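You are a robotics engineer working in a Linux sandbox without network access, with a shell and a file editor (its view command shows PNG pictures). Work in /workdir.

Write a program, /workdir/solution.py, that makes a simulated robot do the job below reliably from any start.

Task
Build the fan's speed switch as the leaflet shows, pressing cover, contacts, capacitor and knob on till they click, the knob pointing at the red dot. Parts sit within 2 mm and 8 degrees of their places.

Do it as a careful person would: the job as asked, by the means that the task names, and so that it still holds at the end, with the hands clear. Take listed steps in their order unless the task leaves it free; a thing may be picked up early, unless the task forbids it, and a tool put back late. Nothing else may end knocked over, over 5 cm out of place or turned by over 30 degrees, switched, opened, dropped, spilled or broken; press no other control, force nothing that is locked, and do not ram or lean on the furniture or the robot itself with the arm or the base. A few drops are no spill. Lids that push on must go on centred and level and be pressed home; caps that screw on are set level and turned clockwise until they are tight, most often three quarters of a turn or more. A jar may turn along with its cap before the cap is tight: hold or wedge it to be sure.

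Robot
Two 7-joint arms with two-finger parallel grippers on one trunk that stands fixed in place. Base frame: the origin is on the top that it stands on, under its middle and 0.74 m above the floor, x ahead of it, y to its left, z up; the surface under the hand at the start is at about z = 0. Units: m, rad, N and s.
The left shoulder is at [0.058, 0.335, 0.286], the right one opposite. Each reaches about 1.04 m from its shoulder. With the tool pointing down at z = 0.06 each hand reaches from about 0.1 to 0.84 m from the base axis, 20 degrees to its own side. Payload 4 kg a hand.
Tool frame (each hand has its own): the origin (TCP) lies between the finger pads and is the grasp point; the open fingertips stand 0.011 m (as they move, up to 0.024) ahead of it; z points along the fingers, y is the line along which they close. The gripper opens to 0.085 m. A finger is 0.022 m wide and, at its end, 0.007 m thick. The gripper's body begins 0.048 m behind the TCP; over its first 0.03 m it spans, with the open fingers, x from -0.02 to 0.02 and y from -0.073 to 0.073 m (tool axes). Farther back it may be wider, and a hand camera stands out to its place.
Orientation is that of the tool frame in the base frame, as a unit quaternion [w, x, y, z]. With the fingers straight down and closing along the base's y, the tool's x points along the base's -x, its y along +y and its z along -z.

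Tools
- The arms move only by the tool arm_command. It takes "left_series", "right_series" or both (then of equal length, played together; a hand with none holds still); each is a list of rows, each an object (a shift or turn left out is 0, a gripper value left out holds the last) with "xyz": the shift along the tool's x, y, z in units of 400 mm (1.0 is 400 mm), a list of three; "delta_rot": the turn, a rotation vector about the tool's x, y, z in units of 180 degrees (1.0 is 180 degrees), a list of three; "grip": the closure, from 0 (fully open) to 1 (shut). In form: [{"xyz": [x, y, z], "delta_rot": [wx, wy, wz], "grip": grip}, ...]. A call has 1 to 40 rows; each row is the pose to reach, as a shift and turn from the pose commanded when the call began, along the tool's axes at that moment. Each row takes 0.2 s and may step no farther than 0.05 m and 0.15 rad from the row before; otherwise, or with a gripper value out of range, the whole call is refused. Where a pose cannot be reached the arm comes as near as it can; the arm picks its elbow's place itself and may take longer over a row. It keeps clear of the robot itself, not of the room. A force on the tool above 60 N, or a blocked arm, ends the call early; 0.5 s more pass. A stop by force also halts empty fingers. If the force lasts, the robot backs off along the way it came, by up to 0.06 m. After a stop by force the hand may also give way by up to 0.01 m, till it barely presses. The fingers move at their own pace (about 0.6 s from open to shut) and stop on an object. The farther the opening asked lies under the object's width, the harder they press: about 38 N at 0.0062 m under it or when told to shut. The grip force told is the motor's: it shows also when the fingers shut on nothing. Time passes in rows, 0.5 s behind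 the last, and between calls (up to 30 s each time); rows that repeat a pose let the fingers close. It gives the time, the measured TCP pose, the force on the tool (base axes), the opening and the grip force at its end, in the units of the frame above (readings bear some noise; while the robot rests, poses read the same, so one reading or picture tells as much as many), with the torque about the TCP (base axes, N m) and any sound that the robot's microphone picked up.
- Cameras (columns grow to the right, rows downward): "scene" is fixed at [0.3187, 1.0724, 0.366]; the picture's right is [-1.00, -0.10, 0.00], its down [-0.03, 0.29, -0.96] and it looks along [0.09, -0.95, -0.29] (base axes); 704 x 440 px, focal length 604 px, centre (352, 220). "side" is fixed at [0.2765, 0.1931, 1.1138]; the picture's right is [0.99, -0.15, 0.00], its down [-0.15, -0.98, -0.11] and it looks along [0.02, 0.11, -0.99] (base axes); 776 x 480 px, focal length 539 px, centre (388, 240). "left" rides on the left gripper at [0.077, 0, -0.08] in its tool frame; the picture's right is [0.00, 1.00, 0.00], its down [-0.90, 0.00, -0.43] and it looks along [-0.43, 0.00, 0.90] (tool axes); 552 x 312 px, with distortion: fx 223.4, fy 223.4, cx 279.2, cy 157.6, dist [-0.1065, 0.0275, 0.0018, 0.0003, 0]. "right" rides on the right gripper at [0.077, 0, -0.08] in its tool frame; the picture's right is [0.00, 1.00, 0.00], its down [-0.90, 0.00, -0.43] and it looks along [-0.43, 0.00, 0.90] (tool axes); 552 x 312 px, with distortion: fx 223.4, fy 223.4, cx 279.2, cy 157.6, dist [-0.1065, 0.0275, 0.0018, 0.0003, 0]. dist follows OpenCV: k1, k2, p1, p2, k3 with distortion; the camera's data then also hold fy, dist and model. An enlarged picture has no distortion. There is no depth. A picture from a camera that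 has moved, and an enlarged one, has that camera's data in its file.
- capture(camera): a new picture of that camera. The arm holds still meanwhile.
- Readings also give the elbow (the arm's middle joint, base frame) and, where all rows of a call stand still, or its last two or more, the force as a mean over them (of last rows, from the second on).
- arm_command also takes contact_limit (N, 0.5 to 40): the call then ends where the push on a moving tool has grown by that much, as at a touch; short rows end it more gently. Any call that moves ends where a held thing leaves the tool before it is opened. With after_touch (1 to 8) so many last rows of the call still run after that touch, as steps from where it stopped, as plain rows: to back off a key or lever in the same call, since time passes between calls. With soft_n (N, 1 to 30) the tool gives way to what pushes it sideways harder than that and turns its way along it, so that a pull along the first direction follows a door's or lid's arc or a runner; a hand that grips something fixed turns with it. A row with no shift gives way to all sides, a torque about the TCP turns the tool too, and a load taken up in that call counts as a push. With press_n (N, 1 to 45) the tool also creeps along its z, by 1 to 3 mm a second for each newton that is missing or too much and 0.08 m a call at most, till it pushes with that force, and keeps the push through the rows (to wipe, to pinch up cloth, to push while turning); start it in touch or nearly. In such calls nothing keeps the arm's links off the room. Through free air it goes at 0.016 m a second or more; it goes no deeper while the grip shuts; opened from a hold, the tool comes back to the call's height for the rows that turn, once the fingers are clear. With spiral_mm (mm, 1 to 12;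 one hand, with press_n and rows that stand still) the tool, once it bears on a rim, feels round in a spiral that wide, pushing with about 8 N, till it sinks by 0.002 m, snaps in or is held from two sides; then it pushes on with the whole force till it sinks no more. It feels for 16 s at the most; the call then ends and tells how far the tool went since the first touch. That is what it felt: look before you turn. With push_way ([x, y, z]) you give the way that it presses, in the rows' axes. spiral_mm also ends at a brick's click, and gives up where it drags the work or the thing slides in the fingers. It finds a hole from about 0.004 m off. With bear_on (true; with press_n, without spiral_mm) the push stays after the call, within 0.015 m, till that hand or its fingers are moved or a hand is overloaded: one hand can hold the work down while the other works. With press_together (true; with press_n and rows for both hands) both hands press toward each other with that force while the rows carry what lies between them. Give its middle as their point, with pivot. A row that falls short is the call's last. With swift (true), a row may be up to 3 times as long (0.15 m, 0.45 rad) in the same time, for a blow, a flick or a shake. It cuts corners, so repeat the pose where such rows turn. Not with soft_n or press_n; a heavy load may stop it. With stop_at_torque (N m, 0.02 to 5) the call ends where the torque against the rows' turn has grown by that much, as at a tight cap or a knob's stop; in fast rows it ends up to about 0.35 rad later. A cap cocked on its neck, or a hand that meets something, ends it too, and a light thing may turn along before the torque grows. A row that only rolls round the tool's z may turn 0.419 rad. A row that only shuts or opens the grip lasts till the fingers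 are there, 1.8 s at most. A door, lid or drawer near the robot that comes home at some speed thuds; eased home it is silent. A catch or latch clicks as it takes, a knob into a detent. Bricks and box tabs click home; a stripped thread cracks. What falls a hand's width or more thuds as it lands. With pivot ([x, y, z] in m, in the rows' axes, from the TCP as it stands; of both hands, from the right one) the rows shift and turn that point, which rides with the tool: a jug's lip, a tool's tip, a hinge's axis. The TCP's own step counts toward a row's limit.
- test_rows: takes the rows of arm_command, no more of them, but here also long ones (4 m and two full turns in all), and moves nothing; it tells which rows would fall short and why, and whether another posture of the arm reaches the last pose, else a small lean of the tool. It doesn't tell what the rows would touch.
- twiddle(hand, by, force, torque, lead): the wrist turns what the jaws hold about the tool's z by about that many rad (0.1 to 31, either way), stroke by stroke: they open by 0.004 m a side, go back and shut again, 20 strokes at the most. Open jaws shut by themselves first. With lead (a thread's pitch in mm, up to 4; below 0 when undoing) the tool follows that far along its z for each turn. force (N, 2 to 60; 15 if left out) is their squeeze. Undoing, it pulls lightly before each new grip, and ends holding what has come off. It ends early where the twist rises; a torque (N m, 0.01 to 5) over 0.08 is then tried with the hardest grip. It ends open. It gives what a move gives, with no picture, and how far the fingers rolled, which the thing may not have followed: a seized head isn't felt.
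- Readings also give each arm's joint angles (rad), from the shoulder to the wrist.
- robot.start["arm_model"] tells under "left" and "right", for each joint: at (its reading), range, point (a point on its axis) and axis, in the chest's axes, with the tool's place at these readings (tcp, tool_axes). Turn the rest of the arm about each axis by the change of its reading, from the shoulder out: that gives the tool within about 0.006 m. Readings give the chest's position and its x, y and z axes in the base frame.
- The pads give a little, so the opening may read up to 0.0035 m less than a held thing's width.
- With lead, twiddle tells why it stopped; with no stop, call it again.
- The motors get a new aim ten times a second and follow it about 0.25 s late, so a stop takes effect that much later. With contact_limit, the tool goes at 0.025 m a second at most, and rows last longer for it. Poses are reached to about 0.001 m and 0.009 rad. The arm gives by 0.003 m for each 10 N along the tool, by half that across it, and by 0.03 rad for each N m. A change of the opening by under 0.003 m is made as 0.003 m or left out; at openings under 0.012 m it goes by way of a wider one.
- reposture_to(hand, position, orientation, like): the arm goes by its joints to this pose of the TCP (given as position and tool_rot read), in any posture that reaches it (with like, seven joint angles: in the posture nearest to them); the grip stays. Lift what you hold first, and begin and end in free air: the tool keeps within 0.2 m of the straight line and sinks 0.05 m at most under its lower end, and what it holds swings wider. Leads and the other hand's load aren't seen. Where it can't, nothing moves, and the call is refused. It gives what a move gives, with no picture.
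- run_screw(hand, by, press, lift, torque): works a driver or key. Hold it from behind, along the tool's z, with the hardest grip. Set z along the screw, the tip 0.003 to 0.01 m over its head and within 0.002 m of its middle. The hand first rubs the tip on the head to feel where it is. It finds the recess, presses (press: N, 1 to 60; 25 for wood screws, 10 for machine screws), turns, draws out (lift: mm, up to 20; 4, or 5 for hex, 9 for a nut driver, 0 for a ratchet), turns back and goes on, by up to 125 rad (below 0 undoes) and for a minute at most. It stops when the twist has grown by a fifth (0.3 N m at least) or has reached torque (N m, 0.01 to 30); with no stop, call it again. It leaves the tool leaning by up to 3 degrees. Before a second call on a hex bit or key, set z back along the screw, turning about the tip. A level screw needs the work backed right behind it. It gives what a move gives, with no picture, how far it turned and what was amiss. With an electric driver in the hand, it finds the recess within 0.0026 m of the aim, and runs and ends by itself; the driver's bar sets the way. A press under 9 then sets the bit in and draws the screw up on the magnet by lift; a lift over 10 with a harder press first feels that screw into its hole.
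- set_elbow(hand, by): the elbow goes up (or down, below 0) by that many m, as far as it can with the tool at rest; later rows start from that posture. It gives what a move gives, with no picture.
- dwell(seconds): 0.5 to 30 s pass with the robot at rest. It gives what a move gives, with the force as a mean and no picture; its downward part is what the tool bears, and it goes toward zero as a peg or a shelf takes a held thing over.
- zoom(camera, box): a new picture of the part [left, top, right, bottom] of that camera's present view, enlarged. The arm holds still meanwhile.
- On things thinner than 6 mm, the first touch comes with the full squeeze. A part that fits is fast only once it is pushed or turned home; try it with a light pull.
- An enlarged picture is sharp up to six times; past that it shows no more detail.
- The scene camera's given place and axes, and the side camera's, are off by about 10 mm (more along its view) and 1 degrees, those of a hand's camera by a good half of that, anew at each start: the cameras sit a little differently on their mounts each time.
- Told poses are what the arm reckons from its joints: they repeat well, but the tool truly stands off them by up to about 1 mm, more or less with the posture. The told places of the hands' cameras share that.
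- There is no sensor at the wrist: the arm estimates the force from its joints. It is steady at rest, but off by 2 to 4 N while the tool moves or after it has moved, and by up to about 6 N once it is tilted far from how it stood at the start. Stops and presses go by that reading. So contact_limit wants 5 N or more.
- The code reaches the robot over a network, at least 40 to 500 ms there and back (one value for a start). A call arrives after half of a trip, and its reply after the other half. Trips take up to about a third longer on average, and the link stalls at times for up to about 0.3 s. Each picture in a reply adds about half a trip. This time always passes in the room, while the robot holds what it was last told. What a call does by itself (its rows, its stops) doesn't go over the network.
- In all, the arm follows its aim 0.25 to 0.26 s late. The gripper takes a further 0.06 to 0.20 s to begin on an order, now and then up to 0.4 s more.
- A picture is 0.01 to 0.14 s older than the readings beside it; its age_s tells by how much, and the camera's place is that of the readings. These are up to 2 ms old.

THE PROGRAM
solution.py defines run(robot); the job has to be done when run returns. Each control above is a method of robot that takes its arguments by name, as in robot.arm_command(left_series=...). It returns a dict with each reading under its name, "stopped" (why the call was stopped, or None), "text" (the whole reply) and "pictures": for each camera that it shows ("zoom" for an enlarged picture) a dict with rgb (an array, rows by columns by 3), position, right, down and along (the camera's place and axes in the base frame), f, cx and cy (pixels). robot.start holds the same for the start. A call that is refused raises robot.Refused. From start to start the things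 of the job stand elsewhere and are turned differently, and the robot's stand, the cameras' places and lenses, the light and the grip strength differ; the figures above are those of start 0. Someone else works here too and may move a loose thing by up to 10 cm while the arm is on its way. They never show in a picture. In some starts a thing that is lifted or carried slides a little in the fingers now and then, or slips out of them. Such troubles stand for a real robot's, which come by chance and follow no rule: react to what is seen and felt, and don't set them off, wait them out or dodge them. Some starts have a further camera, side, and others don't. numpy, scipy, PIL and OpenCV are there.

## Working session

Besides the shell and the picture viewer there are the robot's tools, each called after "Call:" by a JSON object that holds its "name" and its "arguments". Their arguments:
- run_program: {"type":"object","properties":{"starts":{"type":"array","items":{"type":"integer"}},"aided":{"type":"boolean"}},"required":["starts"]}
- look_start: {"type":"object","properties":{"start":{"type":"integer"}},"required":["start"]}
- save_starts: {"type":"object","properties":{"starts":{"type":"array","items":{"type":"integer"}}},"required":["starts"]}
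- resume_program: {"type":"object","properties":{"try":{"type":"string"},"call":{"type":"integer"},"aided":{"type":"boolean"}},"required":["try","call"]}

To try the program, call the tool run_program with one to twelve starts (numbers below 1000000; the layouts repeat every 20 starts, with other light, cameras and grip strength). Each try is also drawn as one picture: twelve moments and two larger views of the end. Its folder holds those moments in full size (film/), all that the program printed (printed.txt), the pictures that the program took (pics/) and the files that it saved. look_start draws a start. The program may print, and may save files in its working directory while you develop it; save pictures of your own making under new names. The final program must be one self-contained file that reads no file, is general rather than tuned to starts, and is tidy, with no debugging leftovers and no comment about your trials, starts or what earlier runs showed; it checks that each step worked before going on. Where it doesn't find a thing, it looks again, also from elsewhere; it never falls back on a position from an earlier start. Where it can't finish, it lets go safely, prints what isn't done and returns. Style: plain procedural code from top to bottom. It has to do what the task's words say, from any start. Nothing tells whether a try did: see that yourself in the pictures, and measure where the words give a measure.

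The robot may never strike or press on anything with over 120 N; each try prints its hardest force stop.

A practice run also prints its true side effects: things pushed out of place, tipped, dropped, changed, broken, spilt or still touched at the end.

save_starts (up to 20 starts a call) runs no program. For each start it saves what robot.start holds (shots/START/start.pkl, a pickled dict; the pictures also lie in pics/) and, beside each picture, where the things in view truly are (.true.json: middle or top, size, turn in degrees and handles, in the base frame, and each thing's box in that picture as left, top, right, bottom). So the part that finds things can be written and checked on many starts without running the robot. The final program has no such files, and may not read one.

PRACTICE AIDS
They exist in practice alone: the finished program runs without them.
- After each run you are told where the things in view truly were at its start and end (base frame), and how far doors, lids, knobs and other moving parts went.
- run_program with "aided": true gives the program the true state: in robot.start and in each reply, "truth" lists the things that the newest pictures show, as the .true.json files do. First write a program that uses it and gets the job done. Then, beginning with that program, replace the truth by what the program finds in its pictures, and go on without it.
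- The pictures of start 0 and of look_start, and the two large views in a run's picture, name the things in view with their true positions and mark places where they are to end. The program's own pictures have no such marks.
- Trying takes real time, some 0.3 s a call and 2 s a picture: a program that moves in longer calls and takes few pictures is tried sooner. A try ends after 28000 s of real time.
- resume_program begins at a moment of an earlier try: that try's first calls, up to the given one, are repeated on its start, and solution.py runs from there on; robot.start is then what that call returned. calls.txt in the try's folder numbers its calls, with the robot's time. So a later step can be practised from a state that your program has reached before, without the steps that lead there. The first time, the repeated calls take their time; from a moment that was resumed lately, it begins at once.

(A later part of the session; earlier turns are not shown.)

View /workdir/runs/002_start0/pics/001_zoom.png

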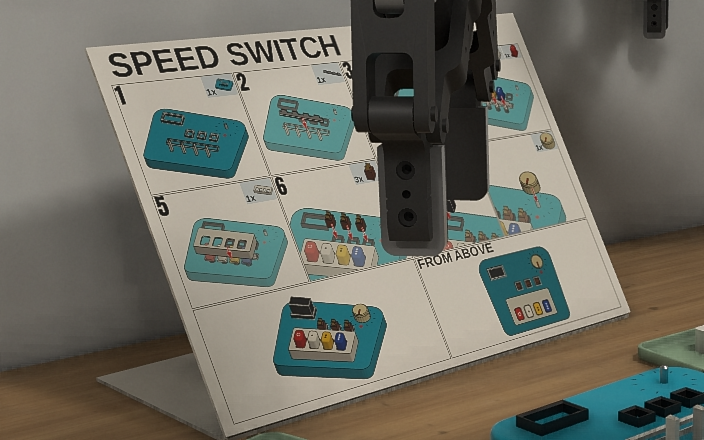

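View /workdir/runs/002_start0/pics/005_zoom.png

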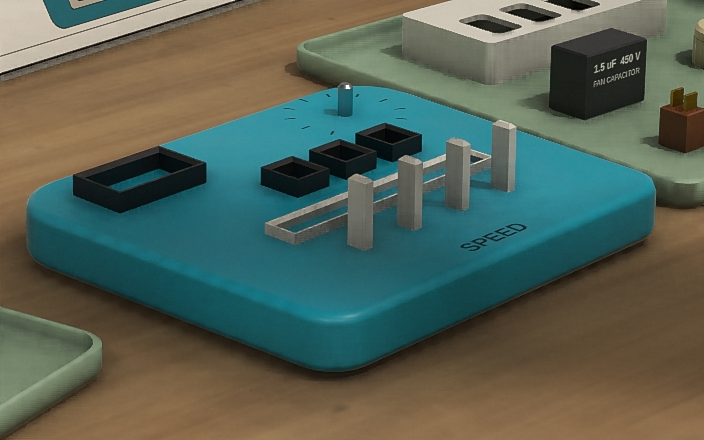

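View /workdir/runs/002_start0/pics/006_zoom.png

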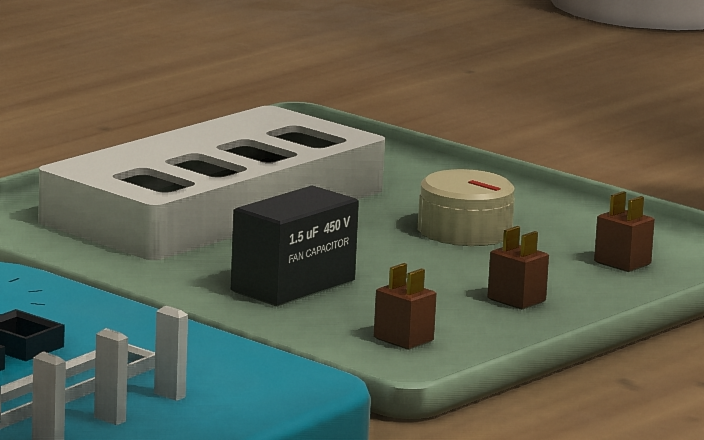

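View /workdir/runs/002_start0/pics/007_zoom.png

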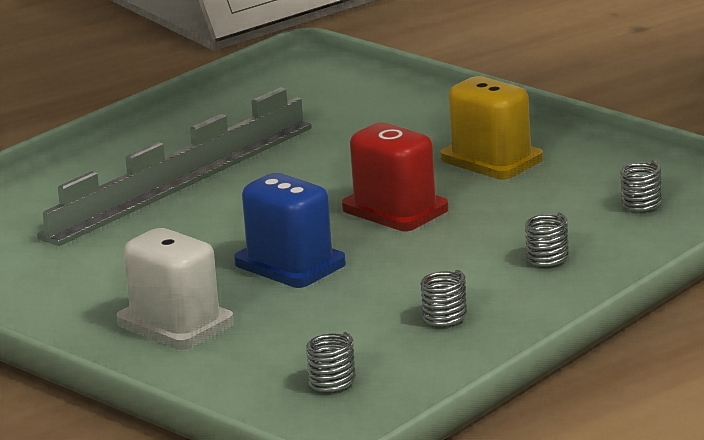

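View /workdir/runs/002_start0/pics/008_zoom.png

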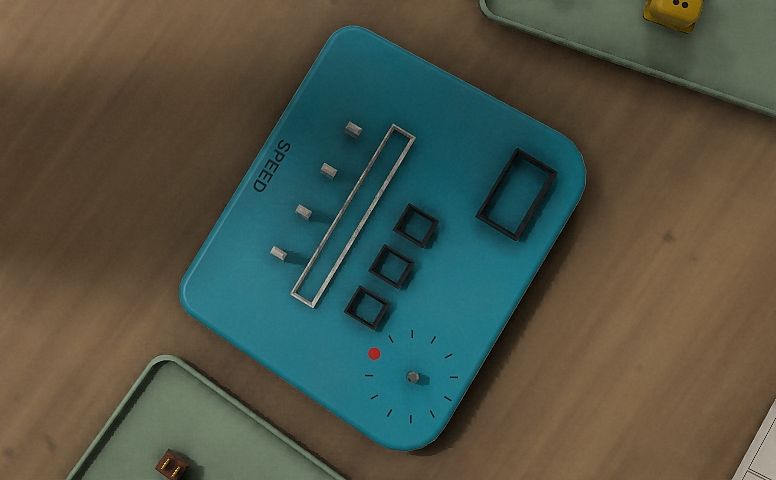

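View /workdir/runs/002_start0/film.png

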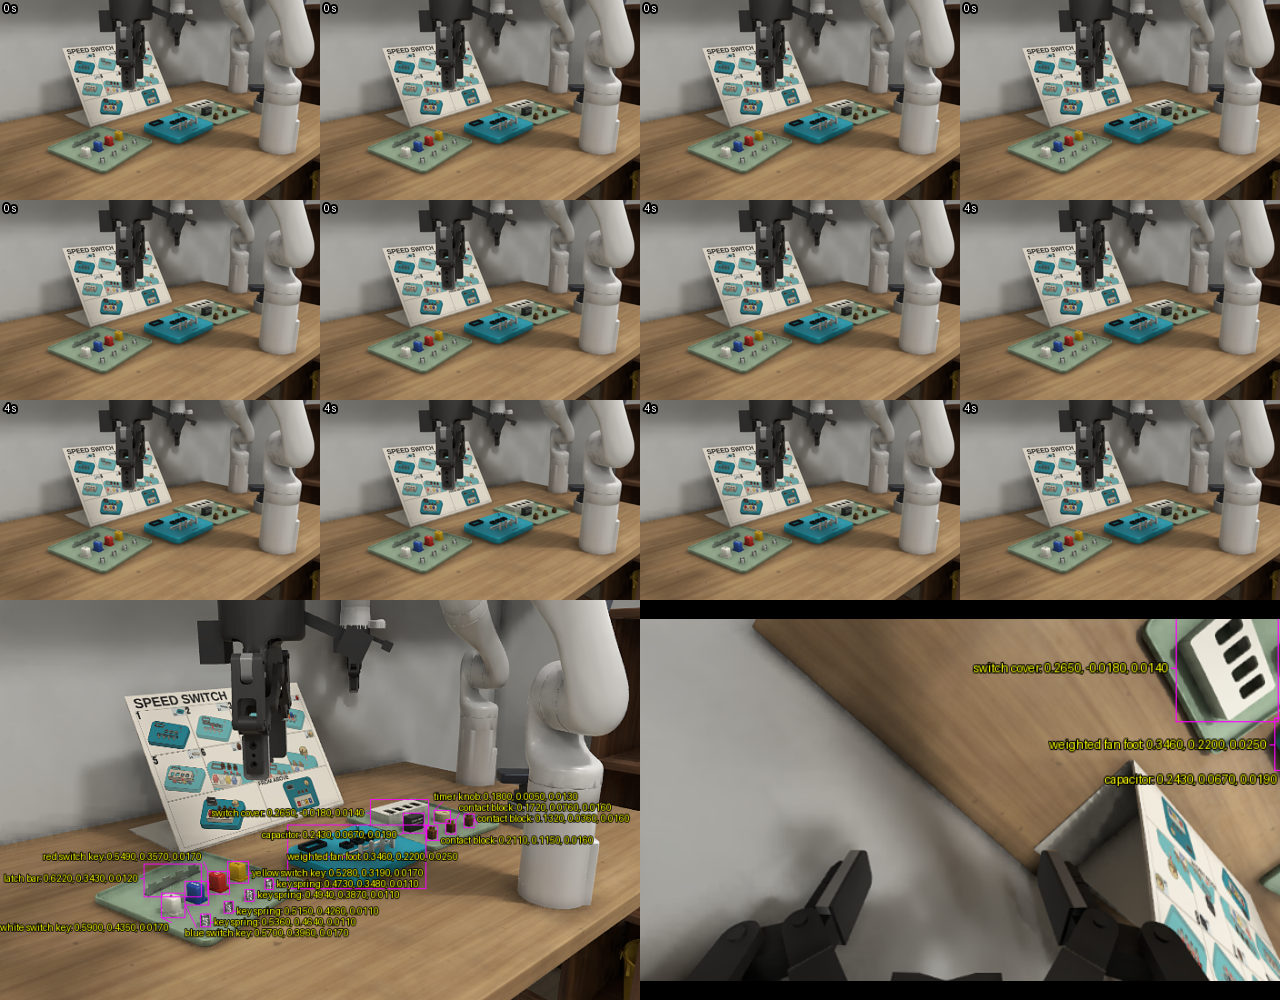

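```bash
cd /workdir; mkdir -p dev; cat > dev/ov.py <<'E'
import pickle, json, glob, numpy as np, cv2, os
for s in range(20):
    st=pickle.load(open(f'shots/{s}/start.pkl','rb'))
    print('---',s, list(st['pictures']), 'L',st['left_position'],st['left_tool_rot'],'R',st['right_position'],st['right_tool_rot'], st.get('chest position'))
    print('   scene',st['pictures']['scene']['position'],st['pictures']['scene']['along'],st['pictures']['scene']['f'],st['pictures']['scene']['rgb'].shape, 'hand', st['pictures']['left']['rgb'].shape, st['pictures']['left']['f'],st['pictures']['right']['f'])
    seen={}
    for f in glob.glob(f'shots/{s}/pics/*.true.json'):
        for t in json.load(open(f))['things']:
            seen[(t['name'],tuple(t['centre']))]=t
    for k,t in sorted(seen.items()):
        if t['name'] in ('weighted fan foot','latch bar','switch cover') or s<1: print('   ',t['name'],t['centre'],t['size'],t['yaw'])
    print('   n',len(seen), sorted(set(k[0] for k in seen)) if s==0 or len(seen)!=16 else '')
for j in range(2):
    ims=[cv2.resize(cv2.imread(f'shots/{s}/pics/000_scene.png'),(528,330)) for s in range(j*10,j*10+10)]+[np.zeros((330,528,3),np.uint8)]*2
    cv2.imwrite(f'dev/scenes{j}.png',np.vstack([np.hstack(ims[i*3:i*3+3]) for i in range(4)]))
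E
python3 dev/ov.py
```

```text
--- 0 ['scene', 'right', 'left', 'side'] L [0.4189, 0.5961, 0.258] [0.0, 0.0, 1.0, 0.0] R [0.3736, -0.3357, 0.2442] [0.001, 0.001, 1.0, 0.001] [0.0001, -0.0001, 0.2858]
   scene [0.3187 1.0724 0.366 ] [ 0.0936 -0.9527 -0.2891] 604.4 (440, 704, 3) hand (312, 552, 3) 223.4 223.4
    blue switch key [0.57, 0.396, 0.017] [0.02, 0.029, 0.025] -118.0
    capacitor [0.243, 0.067, 0.019] [0.038, 0.02, 0.029] -135.0
    contact block [0.132, 0.036, 0.016] [0.012, 0.014, 0.024] -135.0
    contact block [0.172, 0.076, 0.016] [0.012, 0.014, 0.024] -135.0
    contact block [0.211, 0.115, 0.016] [0.012, 0.014, 0.024] -135.0
    key spring [0.473, 0.348, 0.011] [0.013, 0.012, 0.013] -118.0
    key spring [0.494, 0.387, 0.011] [0.013, 0.012, 0.013] -118.0
    key spring [0.515, 0.426, 0.011] [0.013, 0.012, 0.013] -118.0
    key spring [0.536, 0.464, 0.011] [0.013, 0.012, 0.013] -118.0
    latch bar [0.622, 0.343, 0.012] [0.104, 0.01, 0.016] -118.0
    red switch key [0.549, 0.357, 0.017] [0.02, 0.029, 0.025] -118.0
    switch cover [0.265, -0.018, 0.014] [0.12, 0.057, 0.02] -135.0
    timer knob [0.18, 0.005, 0.013] [0.032, 0.032, 0.019] -135.0
    weighted fan foot [0.346, 0.22, 0.025] [0.197, 0.164, 0.05] -131.0
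    white switch key [0.59, 0.435, 0.017] [0.02, 0.029, 0.025] -118.0
    yellow switch key [0.528, 0.319, 0.017] [0.02, 0.029, 0.025] -118.0
   n 16 ['blue switch key', 'capacitor', 'contact block', 'key spring', 'latch bar', 'red switch key', 'switch cover', 'timer knob', 'weighted fan foot', 'white switch key', 'yellow switch key']
--- 1 ['scene', 'right', 'left', 'side'] L [0.4548, 0.0646, 0.2235] [0.0, 0.001, 1.0, 0.0] R [0.4118, -0.3545, 0.2748] [0.0, 0.0, 1.0, 0.0] [0.0001, -0.0002, 0.2858]
   scene [0.191  0.7355 0.4115] [-0.0382 -0.9362 -0.3495] 580.6 (440, 704, 3) hand (312, 552, 3) 223.4 223.4
    latch bar [0.291, 0.158, 0.012] [0.104, 0.01, 0.016] -88.0
    switch cover [0.3, -0.325, 0.014] [0.12, 0.057, 0.02] -90.0
    weighted fan foot [0.232, -0.088, 0.025] [0.197, 0.164, 0.05] -101.0
   n 16 
--- 2 ['scene', 'right', 'left', 'side'] L [0.4923, 0.5648, 0.2832] [0.0, -0.001, 1.0, 0.0] R [0.3754, 0.0313, 0.2528] [0.001, 0.0, 1.0, 0.001] [-0.0002, 0.0, 0.2859]
   scene [0.799  0.9262 0.4021] [-0.5107 -0.7896 -0.34  ] 577.0 (440, 704, 3) hand (312, 552, 3) 223.4 223.4
    latch bar [0.619, 0.313, 0.012] [0.104, 0.01, 0.016] -136.0
    switch cover [0.267, -0.02, 0.014] [0.12, 0.057, 0.02] -137.0
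    weighted fan foot [0.382, 0.209, 0.025] [0.197, 0.164, 0.05] -143.0
   n 16 
--- 3 ['scene', 'right', 'left', 'side'] L [0.4286, 0.4577, 0.3251] [0.001, -0.001, 1.0, 0.0] R [0.3642, -0.2576, 0.2445] [0.001, -0.001, 1.0, 0.0] [0.0001, 0.0001, 0.286]
   scene [0.424  1.0405 0.4314] [-0.0348 -0.9373 -0.3469] 604.4 (440, 704, 3) hand (312, 552, 3) 223.4 223.4
    latch bar [0.627, 0.304, 0.012] [0.104, 0.01, 0.016] -138.0
    switch cover [0.278, -0.033, 0.014] [0.12, 0.057, 0.02] -136.0
    weighted fan foot [0.357, 0.211, 0.025] [0.197, 0.164, 0.05] -137.0
   n 16 
--- 4 ['scene', 'right', 'left', 'side'] L [0.375, 0.0321, 0.2704] [0.0, 0.0, 1.0, -0.001] R [0.5008, -0.4516, 0.2644] [0.0, -0.001, 1.0, 0.0] [-0.0001, 0.0001, 0.2856]
   scene [-0.175   0.3659  0.8492] [ 0.4329 -0.4718 -0.7681] 457.6 (440, 704, 3) hand (312, 552, 3) 223.4 223.4
    latch bar [0.291, 0.166, 0.012] [0.104, 0.01, 0.016] -86.0
    switch cover [0.304, -0.32, 0.014] [0.12, 0.057, 0.02] -91.0
    weighted fan foot [0.214, -0.085, 0.025] [0.197, 0.164, 0.05] -84.0
   n 16 
--- 5 ['scene', 'right', 'left', 'side'] L [0.4728, 0.5854, 0.2608] [0.0, 0.0, 1.0, 0.0] R [0.3734, -0.3358, 0.2441] [0.001, 0.001, 1.0, 0.001] [-0.0001, -0.0001, 0.2857]
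   scene [0.8627 0.804  0.6719] [-0.5459 -0.5774 -0.6072] 552.2 (440, 704, 3) hand (312, 552, 3) 223.4 223.4
    latch bar [0.606, 0.32, 0.012] [0.104, 0.01, 0.016] -135.0
    switch cover [0.284, -0.023, 0.014] [0.12, 0.057, 0.02] -135.0
    weighted fan foot [0.393, 0.215, 0.025] [0.197, 0.164, 0.05] -133.0
   n 16 
--- 6 ['scene', 'right', 'left', 'side'] L [0.4375, 0.6124, 0.2926] [0.0, 0.0, 1.0, 0.0] R [0.3639, -0.2578, 0.2442] [0.0, 0.0, 1.0, 0.0] [-0.0, 0.0001, 0.2858]
   scene [-0.3488  0.0981  0.7189] [ 0.7579 -0.0175 -0.6521] 549.7 (440, 704, 3) hand (312, 552, 3) 223.4 223.4
    latch bar [0.606, 0.33, 0.012] [0.104, 0.01, 0.016] -132.0
    switch cover [0.263, 0.016, 0.014] [0.12, 0.057, 0.02] -133.0
    weighted fan foot [0.401, 0.2, 0.025] [0.197, 0.164, 0.05] -140.0
   n 16 
--- 7 ['scene', 'right', 'left', 'side'] L [0.4236, 0.5415, 0.2986] [0.0, 0.0, 1.0, 0.0] R [0.3636, -0.2572, 0.2444] [-0.001, 0.0, 1.0, -0.001] [0.0001, -0.0002, 0.2859]
   scene [0.6515 1.0321 0.3914] [-0.3152 -0.8959 -0.313 ] 604.4 (440, 704, 3) hand (312, 552, 3) 223.4 223.4
    latch bar [0.595, 0.337, 0.012] [0.104, 0.01, 0.016] -137.0
    switch cover [0.26, 0.008, 0.014] [0.12, 0.057, 0.02] -130.0
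    weighted fan foot [0.398, 0.205, 0.025] [0.197, 0.164, 0.05] -130.0
   n 16 
--- 8 ['scene', 'right', 'left', 'side'] L [0.433, 0.4998, 0.3102] [0.001, 0.0, 1.0, 0.0] R [0.3737, -0.3351, 0.2441] [0.001, 0.0, 1.0, 0.0] [0.0001, -0.0002, 0.2857]
   scene [0.4867 1.0749 0.3476] [-0.1089 -0.954  -0.2795] 604.4 (440, 704, 3) hand (312, 552, 3) 223.4 223.4
    latch bar [0.594, 0.332, 0.012] [0.104, 0.01, 0.016] -136.0
    switch cover [0.26, -0.01, 0.014] [0.12, 0.057, 0.02] -135.0
    weighted fan foot [0.379, 0.209, 0.025] [0.197, 0.164, 0.05] -148.0
   n 16 
--- 9 ['scene', 'right', 'left', 'side'] L [0.4531, 0.5923, 0.3082] [0.0, 0.001, 1.0, 0.0] R [0.3639, -0.2579, 0.2443] [0.001, 0.0, 1.0, 0.0] [-0.0002, 0.0001, 0.2858]
   scene [-0.6053 -0.0328  0.9232] [ 0.7488  0.226  -0.6231] 604.4 (440, 704, 3) hand (312, 552, 3) 223.4 223.4
    latch bar [0.614, 0.32, 0.012] [0.104, 0.01, 0.016] -135.0
    switch cover [0.258, -0.011, 0.014] [0.12, 0.057, 0.02] -139.0
    weighted fan foot [0.374, 0.223, 0.025] [0.197, 0.164, 0.05] -126.0
   n 16 
--- 10 ['scene', 'right', 'left', 'side'] L [0.4062, 0.4639, 0.2909] [0.002, 0.0, 1.0, 0.001] R [0.3745, -0.3354, 0.2441] [0.001, 0.0, 1.0, -0.001] [0.0002, -0.0001, 0.2857]
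   scene [0.5825 1.0564 0.3784] [-0.2444 -0.9155 -0.3196] 604.4 (440, 704, 3) hand (312, 552, 3) 223.4 223.4
    latch bar [0.596, 0.335, 0.012] [0.104, 0.01, 0.016] -136.0
    switch cover [0.268, -0.001, 0.014] [0.12, 0.057, 0.02] -141.0
    weighted fan foot [0.364, 0.243, 0.025] [0.197, 0.164, 0.05] -133.0
   n 16 
--- 11 ['scene', 'right', 'left', 'side'] L [0.4325, 0.4539, 0.2712] [0.0, 0.0, 1.0, 0.0] R [0.3642, -0.2576, 0.2441] [0.001, -0.001, 1.0, 0.0] [-0.0001, -0.0, 0.2857]
   scene [0.5959 1.035  0.3879] [-0.2543 -0.9089 -0.3305] 604.4 (440, 704, 3) hand (312, 552, 3) 223.4 223.4
    latch bar [0.595, 0.326, 0.012] [0.104, 0.01, 0.016] -134.0
    switch cover [0.265, -0.018, 0.014] [0.12, 0.057, 0.02] -135.0
    weighted fan foot [0.368, 0.207, 0.025] [0.197, 0.164, 0.05] -141.0
   n 16 
--- 12 ['scene', 'right', 'left', 'side'] L [0.4913, 0.6021, 0.2652] [0.0, 0.0, 1.0, 0.0] R [0.3735, -0.3354, 0.2443] [0.0, -0.001, 1.0, 0.0] [0.0001, -0.0001, 0.286]
   scene [0.7664 0.8646 0.7008] [-0.413  -0.6683 -0.6187] 554.1 (440, 704, 3) hand (312, 552, 3) 223.4 223.4
    latch bar [0.611, 0.311, 0.012] [0.104, 0.01, 0.016] -131.0
    switch cover [0.282, -0.027, 0.014] [0.12, 0.057, 0.02] -132.0
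    weighted fan foot [0.371, 0.202, 0.025] [0.197, 0.164, 0.05] -134.0
   n 16 
--- 13 ['scene', 'right', 'left', 'side'] L [0.4661, 0.5434, 0.3018] [0.0, -0.001, 1.0, 0.0] R [0.3639, -0.2576, 0.244] [0.001, 0.0, 1.0, 0.0] [-0.0, -0.0, 0.2858]
   scene [-0.2574  0.0638  0.812 ] [ 0.6327  0.1993 -0.7483] 495.0 (440, 704, 3) hand (312, 552, 3) 223.4 223.4
    latch bar [0.614, 0.327, 0.012] [0.104, 0.01, 0.016] -131.0
    switch cover [0.254, -0.004, 0.014] [0.12, 0.057, 0.02] -134.0
    weighted fan foot [0.36, 0.236, 0.025] [0.197, 0.164, 0.05] -142.0
   n 16 
--- 14 ['scene', 'right', 'left', 'side'] L [0.4516, 0.5222, 0.2242] [0.0, 0.0, 1.0, 0.0] R [0.3741, 0.0403, 0.2244] [0.0, 0.0, 1.0, 0.0] [-0.0001, -0.0001, 0.2858]
   scene [-0.275  -0.3028  0.793 ] [ 0.4549  0.4955 -0.7399] 480.2 (440, 704, 3) hand (312, 552, 3) 223.4 223.4
    latch bar [0.324, 0.36, 0.012] [0.104, 0.01, 0.016] -92.0
    switch cover [0.289, -0.134, 0.014] [0.12, 0.057, 0.02] -94.0
    weighted fan foot [0.187, 0.129, 0.025] [0.197, 0.164, 0.05] -89.0
   n 16 
--- 15 ['scene', 'right', 'left', 'side'] L [0.3774, 0.5419, 0.3543] [0.001, 0.001, 1.0, -0.001] R [0.364, -0.2584, 0.244] [0.0, -0.001, 1.0, -0.001] [-0.0001, -0.0001, 0.2858]
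   scene [0.4412 1.0309 0.4877] [-0.0672 -0.899  -0.4327] 604.4 (440, 704, 3) hand (312, 552, 3) 223.4 223.4
    latch bar [0.59, 0.32, 0.012] [0.104, 0.01, 0.016] -138.0
    switch cover [0.28, -0.033, 0.014] [0.12, 0.057, 0.02] -137.0
    weighted fan foot [0.358, 0.215, 0.025] [0.197, 0.164, 0.05] -136.0
   n 16 
--- 16 ['scene', 'right', 'left', 'side'] L [0.3597, 0.5134, 0.3329] [-0.001, 0.001, 1.0, 0.0] R [0.3641, -0.2572, 0.2437] [0.001, -0.001, 1.0, 0.001] [-0.0001, 0.0001, 0.2858]
   scene [0.6696 1.0359 0.3305] [-0.3058 -0.9241 -0.2292] 604.4 (440, 704, 3) hand (312, 552, 3) 223.4 223.4
    latch bar [0.623, 0.313, 0.012] [0.104, 0.01, 0.016] -131.0
    switch cover [0.25, -0.002, 0.014] [0.12, 0.057, 0.02] -133.0
    weighted fan foot [0.385, 0.19, 0.025] [0.197, 0.164, 0.05] -130.0
   n 16 
--- 17 ['scene', 'right', 'left', 'side'] L [0.3761, -0.0017, 0.2488] [0.0, 0.0, 1.0, 0.0] R [0.4242, -0.4626, 0.2511] [0.003, -0.002, 1.0, 0.001] [-0.0, -0.0, 0.2857]
   scene [-0.202   0.3622  0.8138] [ 0.3819 -0.544  -0.7472] 494.3 (440, 704, 3) hand (312, 552, 3) 223.4 223.4
    latch bar [0.292, 0.154, 0.012] [0.104, 0.01, 0.016] -88.0
    switch cover [0.3, -0.325, 0.014] [0.12, 0.057, 0.02] -90.0
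    weighted fan foot [0.232, -0.101, 0.025] [0.197, 0.164, 0.05] -87.0
   n 16 
--- 18 ['scene', 'right', 'left', 'side'] L [0.3737, 0.3352, 0.2441] [0.0, 0.001, 1.0, 0.0] R [0.3876, -0.4341, 0.3044] [0.001, 0.0, 1.0, 0.0] [0.0001, -0.0001, 0.2859]
   scene [-0.2215  0.2489  0.7738] [ 0.6442 -0.336  -0.6871] 556.6 (440, 704, 3) hand (312, 552, 3) 223.4 223.4
    latch bar [0.267, 0.056, 0.012] [0.104, 0.01, 0.016] -44.0
    switch cover [0.581, -0.305, 0.014] [0.12, 0.057, 0.02] -46.0
    weighted fan foot [0.368, -0.184, 0.025] [0.197, 0.164, 0.05] -56.0
   n 16 
--- 19 ['scene', 'right', 'left', 'side'] L [0.389, 0.5921, 0.3046] [0.001, -0.001, 1.0, -0.001] R [0.4518, 0.0857, 0.2541] [0.0, 0.0, 1.0, 0.0] [0.0001, 0.0, 0.2857]
   scene [-0.2499 -0.3702  0.7588] [ 0.4333  0.5584 -0.7074] 504.4 (440, 704, 3) hand (312, 552, 3) 223.4 223.4
    latch bar [0.319, 0.363, 0.012] [0.104, 0.01, 0.016] -90.0
    switch cover [0.301, -0.119, 0.014] [0.12, 0.057, 0.02] -88.0
    weighted fan foot [0.188, 0.124, 0.025] [0.197, 0.164, 0.05] -99.0
   n 16 
```

View /workdir/dev/scenes0.png

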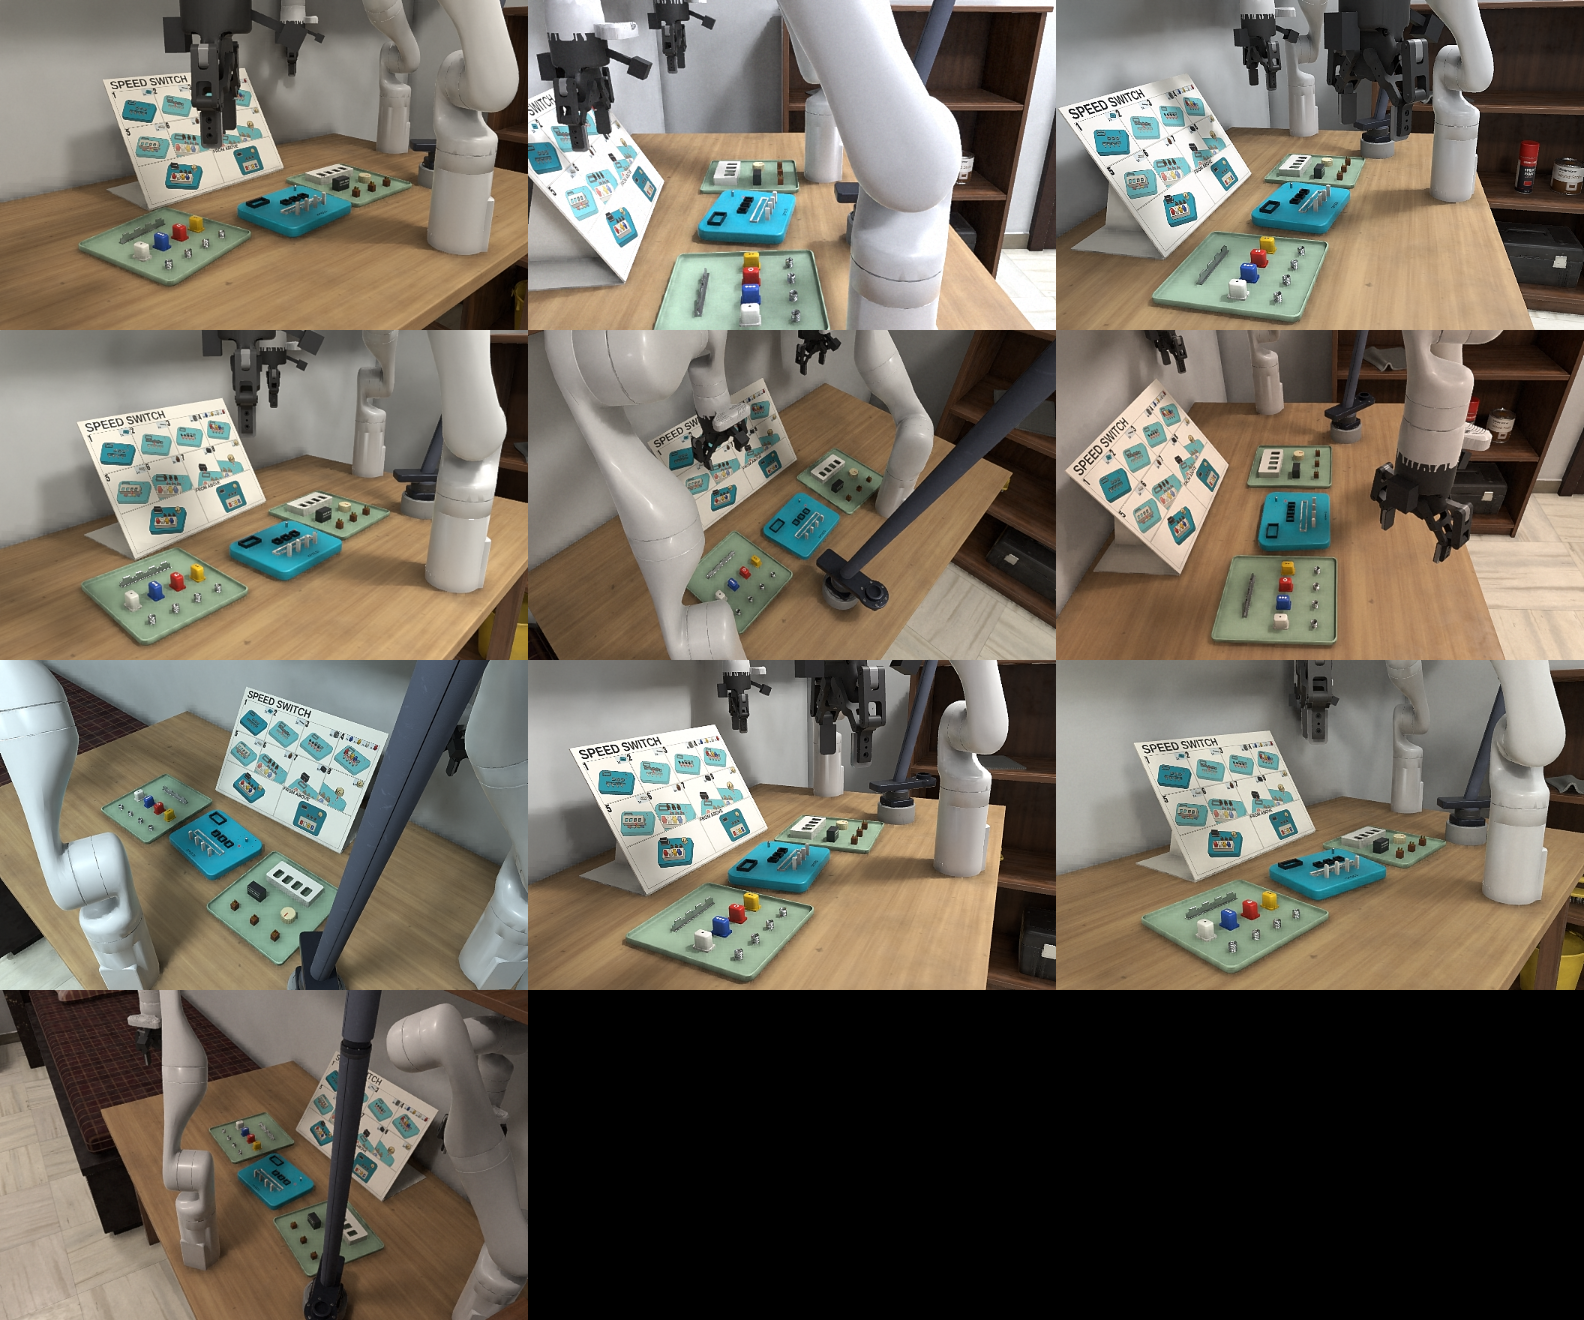

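View /workdir/dev/scenes1.png

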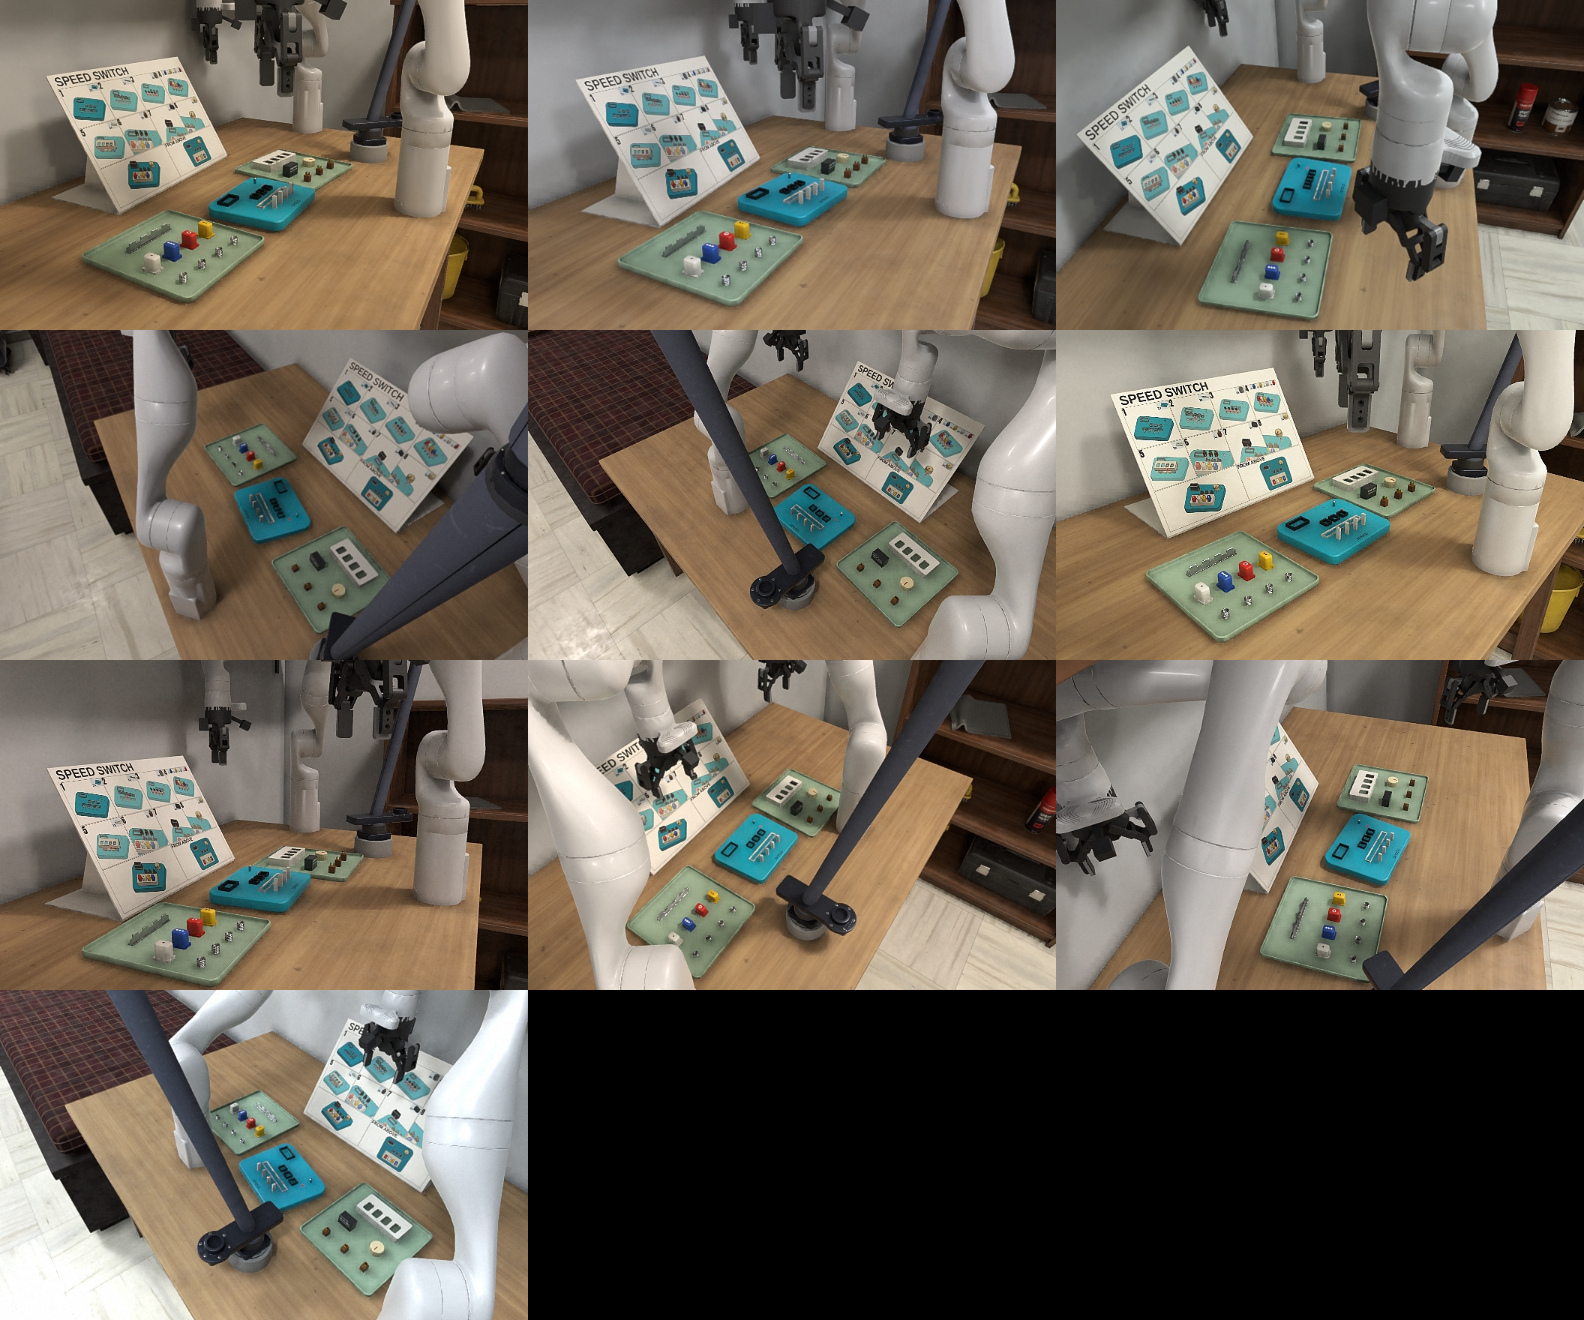

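```bash
cd /workdir; cat > solution.py <<'E'
import numpy as np
def run(robot):
    f=robot.start['pictures']['scene']
    p=f['position']
    if abs(p[0]-0.4412)<0.01:
        robot.zoom(camera='scene',box=[65,55,350,285])
        for b in ([75,90,195,165],[180,80,300,155],[95,150,215,225],[200,140,320,215],[150,195,270,270],[235,175,355,250],[240,65,310,135]):
            robot.zoom(camera='scene',box=b)
    else:
        robot.zoom(camera='scene',box=[290,30,540,260])
        for b in ([310,50,430,125],[400,80,520,155],[290,110,410,185],[380,140,500,215],[370,180,490,255]):
            robot.zoom(camera='scene',box=b)
E
```

```text
(no output)
```

Call:
{"name": "run_program", "arguments": {"starts": [15,6], "aided": true}}

```text
start 15: the program ran to its end; ended at 2 s after 8 calls; force stops 0; side effects: none; picture: runs/003_start15/film.png
truly, at the start (base frame, m): weighted fan foot middle [0.358, 0.215, 0.025], turned -136.0 degrees; key spring middle [0.549, 0.464, 0.011], turned -138.0 degrees; red switch key middle [0.526, 0.359, 0.017], turned -138.0 degrees; key spring middle [0.516, 0.434, 0.011], turned -138.0 degrees; white switch key middle [0.591, 0.418, 0.017], turned -138.0 degrees; key spring middle [0.484, 0.405, 0.011], turned -138.0 degrees; yellow switch key middle [0.493, 0.329, 0.017], turned -138.0 degrees; key spring middle [0.451, 0.375, 0.011], turned -138.0 degrees; blue switch key middle [0.558, 0.388, 0.017], turned -138.0 degrees; latch bar middle [0.59, 0.32, 0.012], turned -138.0 degrees; contact block middle [0.231, 0.102, 0.016], turned -137.0 degrees; contact block middle [0.19, 0.064, 0.016], turned -137.0 degrees; contact block middle [0.149, 0.026, 0.016], turned -137.0 degrees; switch cover middle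 [0.28, -0.033, 0.014], turned -137.0 degrees; capacitor middle [0.26, 0.053, 0.019], turned -137.0 degrees; timer knob middle [0.196, -0.007, 0.013], turned -137.0 degrees
truly, at the end (base frame, m): weighted fan foot middle [0.358, 0.215, 0.025], turned -136.0 degrees; key spring middle [0.549, 0.464, 0.011], turned -138.0 degrees; red switch key middle [0.526, 0.359, 0.017], turned -138.0 degrees; key spring middle [0.516, 0.434, 0.011], turned -138.0 degrees; white switch key middle [0.591, 0.418, 0.017], turned -138.0 degrees; key spring middle [0.484, 0.405, 0.011], turned -138.0 degrees; yellow switch key middle [0.493, 0.329, 0.017], turned -138.0 degrees; key spring middle [0.451, 0.375, 0.011], turned -138.0 degrees; blue switch key middle [0.558, 0.388, 0.017], turned -138.0 degrees; latch bar middle [0.59, 0.32, 0.012], turned -138.0 degrees; contact block middle [0.231, 0.102, 0.016], turned -137.0 degrees; contact block middle [0.19, 0.064, 0.016], turned -137.0 degrees; contact block middle [0.149, 0.026, 0.016], turned -137.0 degrees; switch cover middle [0.28, -0.033, 0.014], turned -137.0 degrees; capacitor middle [0.26, 0.053, 0.019], turned -137.0 degrees; timer knob middle [0.196, -0.007, 0.013], turned -137.0 degrees

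start 6: the program ran to its end; ended at 1 s after 6 calls; force stops 0; side effects: none; picture: runs/003_start6/film.png
truly, at the start (base frame, m): weighted fan foot middle [0.401, 0.2, 0.025], turned -140.0 degrees; key spring middle [0.551, 0.469, 0.011], turned -132.0 degrees; red switch key middle [0.538, 0.363, 0.017], turned -132.0 degrees; key spring middle [0.521, 0.437, 0.011], turned -132.0 degrees; white switch key middle [0.597, 0.428, 0.017], turned -132.0 degrees; key spring middle [0.492, 0.404, 0.011], turned -132.0 degrees; yellow switch key middle [0.508, 0.33, 0.017], turned -132.0 degrees; key spring middle [0.462, 0.372, 0.011], turned -132.0 degrees; blue switch key middle [0.567, 0.395, 0.017], turned -132.0 degrees; latch bar middle [0.606, 0.33, 0.012], turned -132.0 degrees; contact block middle [0.205, 0.147, 0.016], turned -133.0 degrees; contact block middle [0.167, 0.106, 0.016], turned -133.0 degrees; contact block middle [0.128, 0.065, 0.016], turned -133.0 degrees; switch cover middle [0.263, 0.016, 0.014], turned -133.0 degrees; capacitor middle [0.238, 0.1, 0.019], turned -133.0 degrees; timer knob middle [0.178, 0.035, 0.013], turned -133.0 degrees
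truly, at the end (base frame, m): weighted fan foot middle [0.401, 0.2, 0.025], turned -140.0 degrees; key spring middle [0.551, 0.469, 0.011], turned -132.0 degrees; red switch key middle [0.538, 0.363, 0.017], turned -132.0 degrees; key spring middle [0.521, 0.437, 0.011], turned -132.0 degrees; white switch key middle [0.597, 0.428, 0.017], turned -132.0 degrees; key spring middle [0.492, 0.404, 0.011], turned -132.0 degrees; yellow switch key middle [0.508, 0.33, 0.017], turned -132.0 degrees; key spring middle [0.462, 0.372, 0.011], turned -132.0 degrees; blue switch key middle [0.567, 0.395, 0.017], turned -132.0 degrees; latch bar middle [0.606, 0.33, 0.012], turned -132.0 degrees; contact block middle [0.205, 0.147, 0.016], turned -133.0 degrees; contact block middle [0.167, 0.106, 0.016], turned -133.0 degrees; contact block middle [0.128, 0.065, 0.016], turned -133.0 degrees; switch cover middle [0.263, 0.016, 0.014], turned -133.0 degrees; capacitor middle [0.238, 0.1, 0.019], turned -133.0 degrees; timer knob middle [0.178, 0.035, 0.013], turned -133.0 degrees
```

```bash
cd /workdir; cat > dev/mont.py <<'E'
import sys, cv2, numpy as np
# usage: mont.py out cols width files...
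out,cols,w=sys.argv[1],int(sys.argv[2]),int(sys.argv[3])
ims=[]
for f in sys.argv[4:]:
    im=cv2.imread(f); im=cv2.resize(im,(w,int(im.shape[0]*w/im.shape[1])),interpolation=cv2.INTER_AREA if w<im.shape[1] else cv2.INTER_CUBIC)
    cv2.putText(im,f.split('/')[-1][:-4],(3,12),0,0.45,(0,255,255),1); ims.append(im)
h=max(i.shape[0] for i in ims)
ims=[np.pad(i,((0,h-i.shape[0]),(0,0),(0,0))) for i in ims]
while len(ims)%cols: ims.append(np.zeros_like(ims[0]))
cv2.imwrite(out,np.vstack([np.hstack(ims[i:i+cols]) for i in range(0,len(ims),cols)]))
E
python3 dev/mont.py dev/m.png 2 704 runs/003_start15/pics/00[2-7]_zoom.png; python3 dev/mont.py dev/m2.png 2 704 runs/003_start6/pics/00[2-6]_zoom.png runs/003_start15/pics/008_zoom.png
```

```text
(no output)
```

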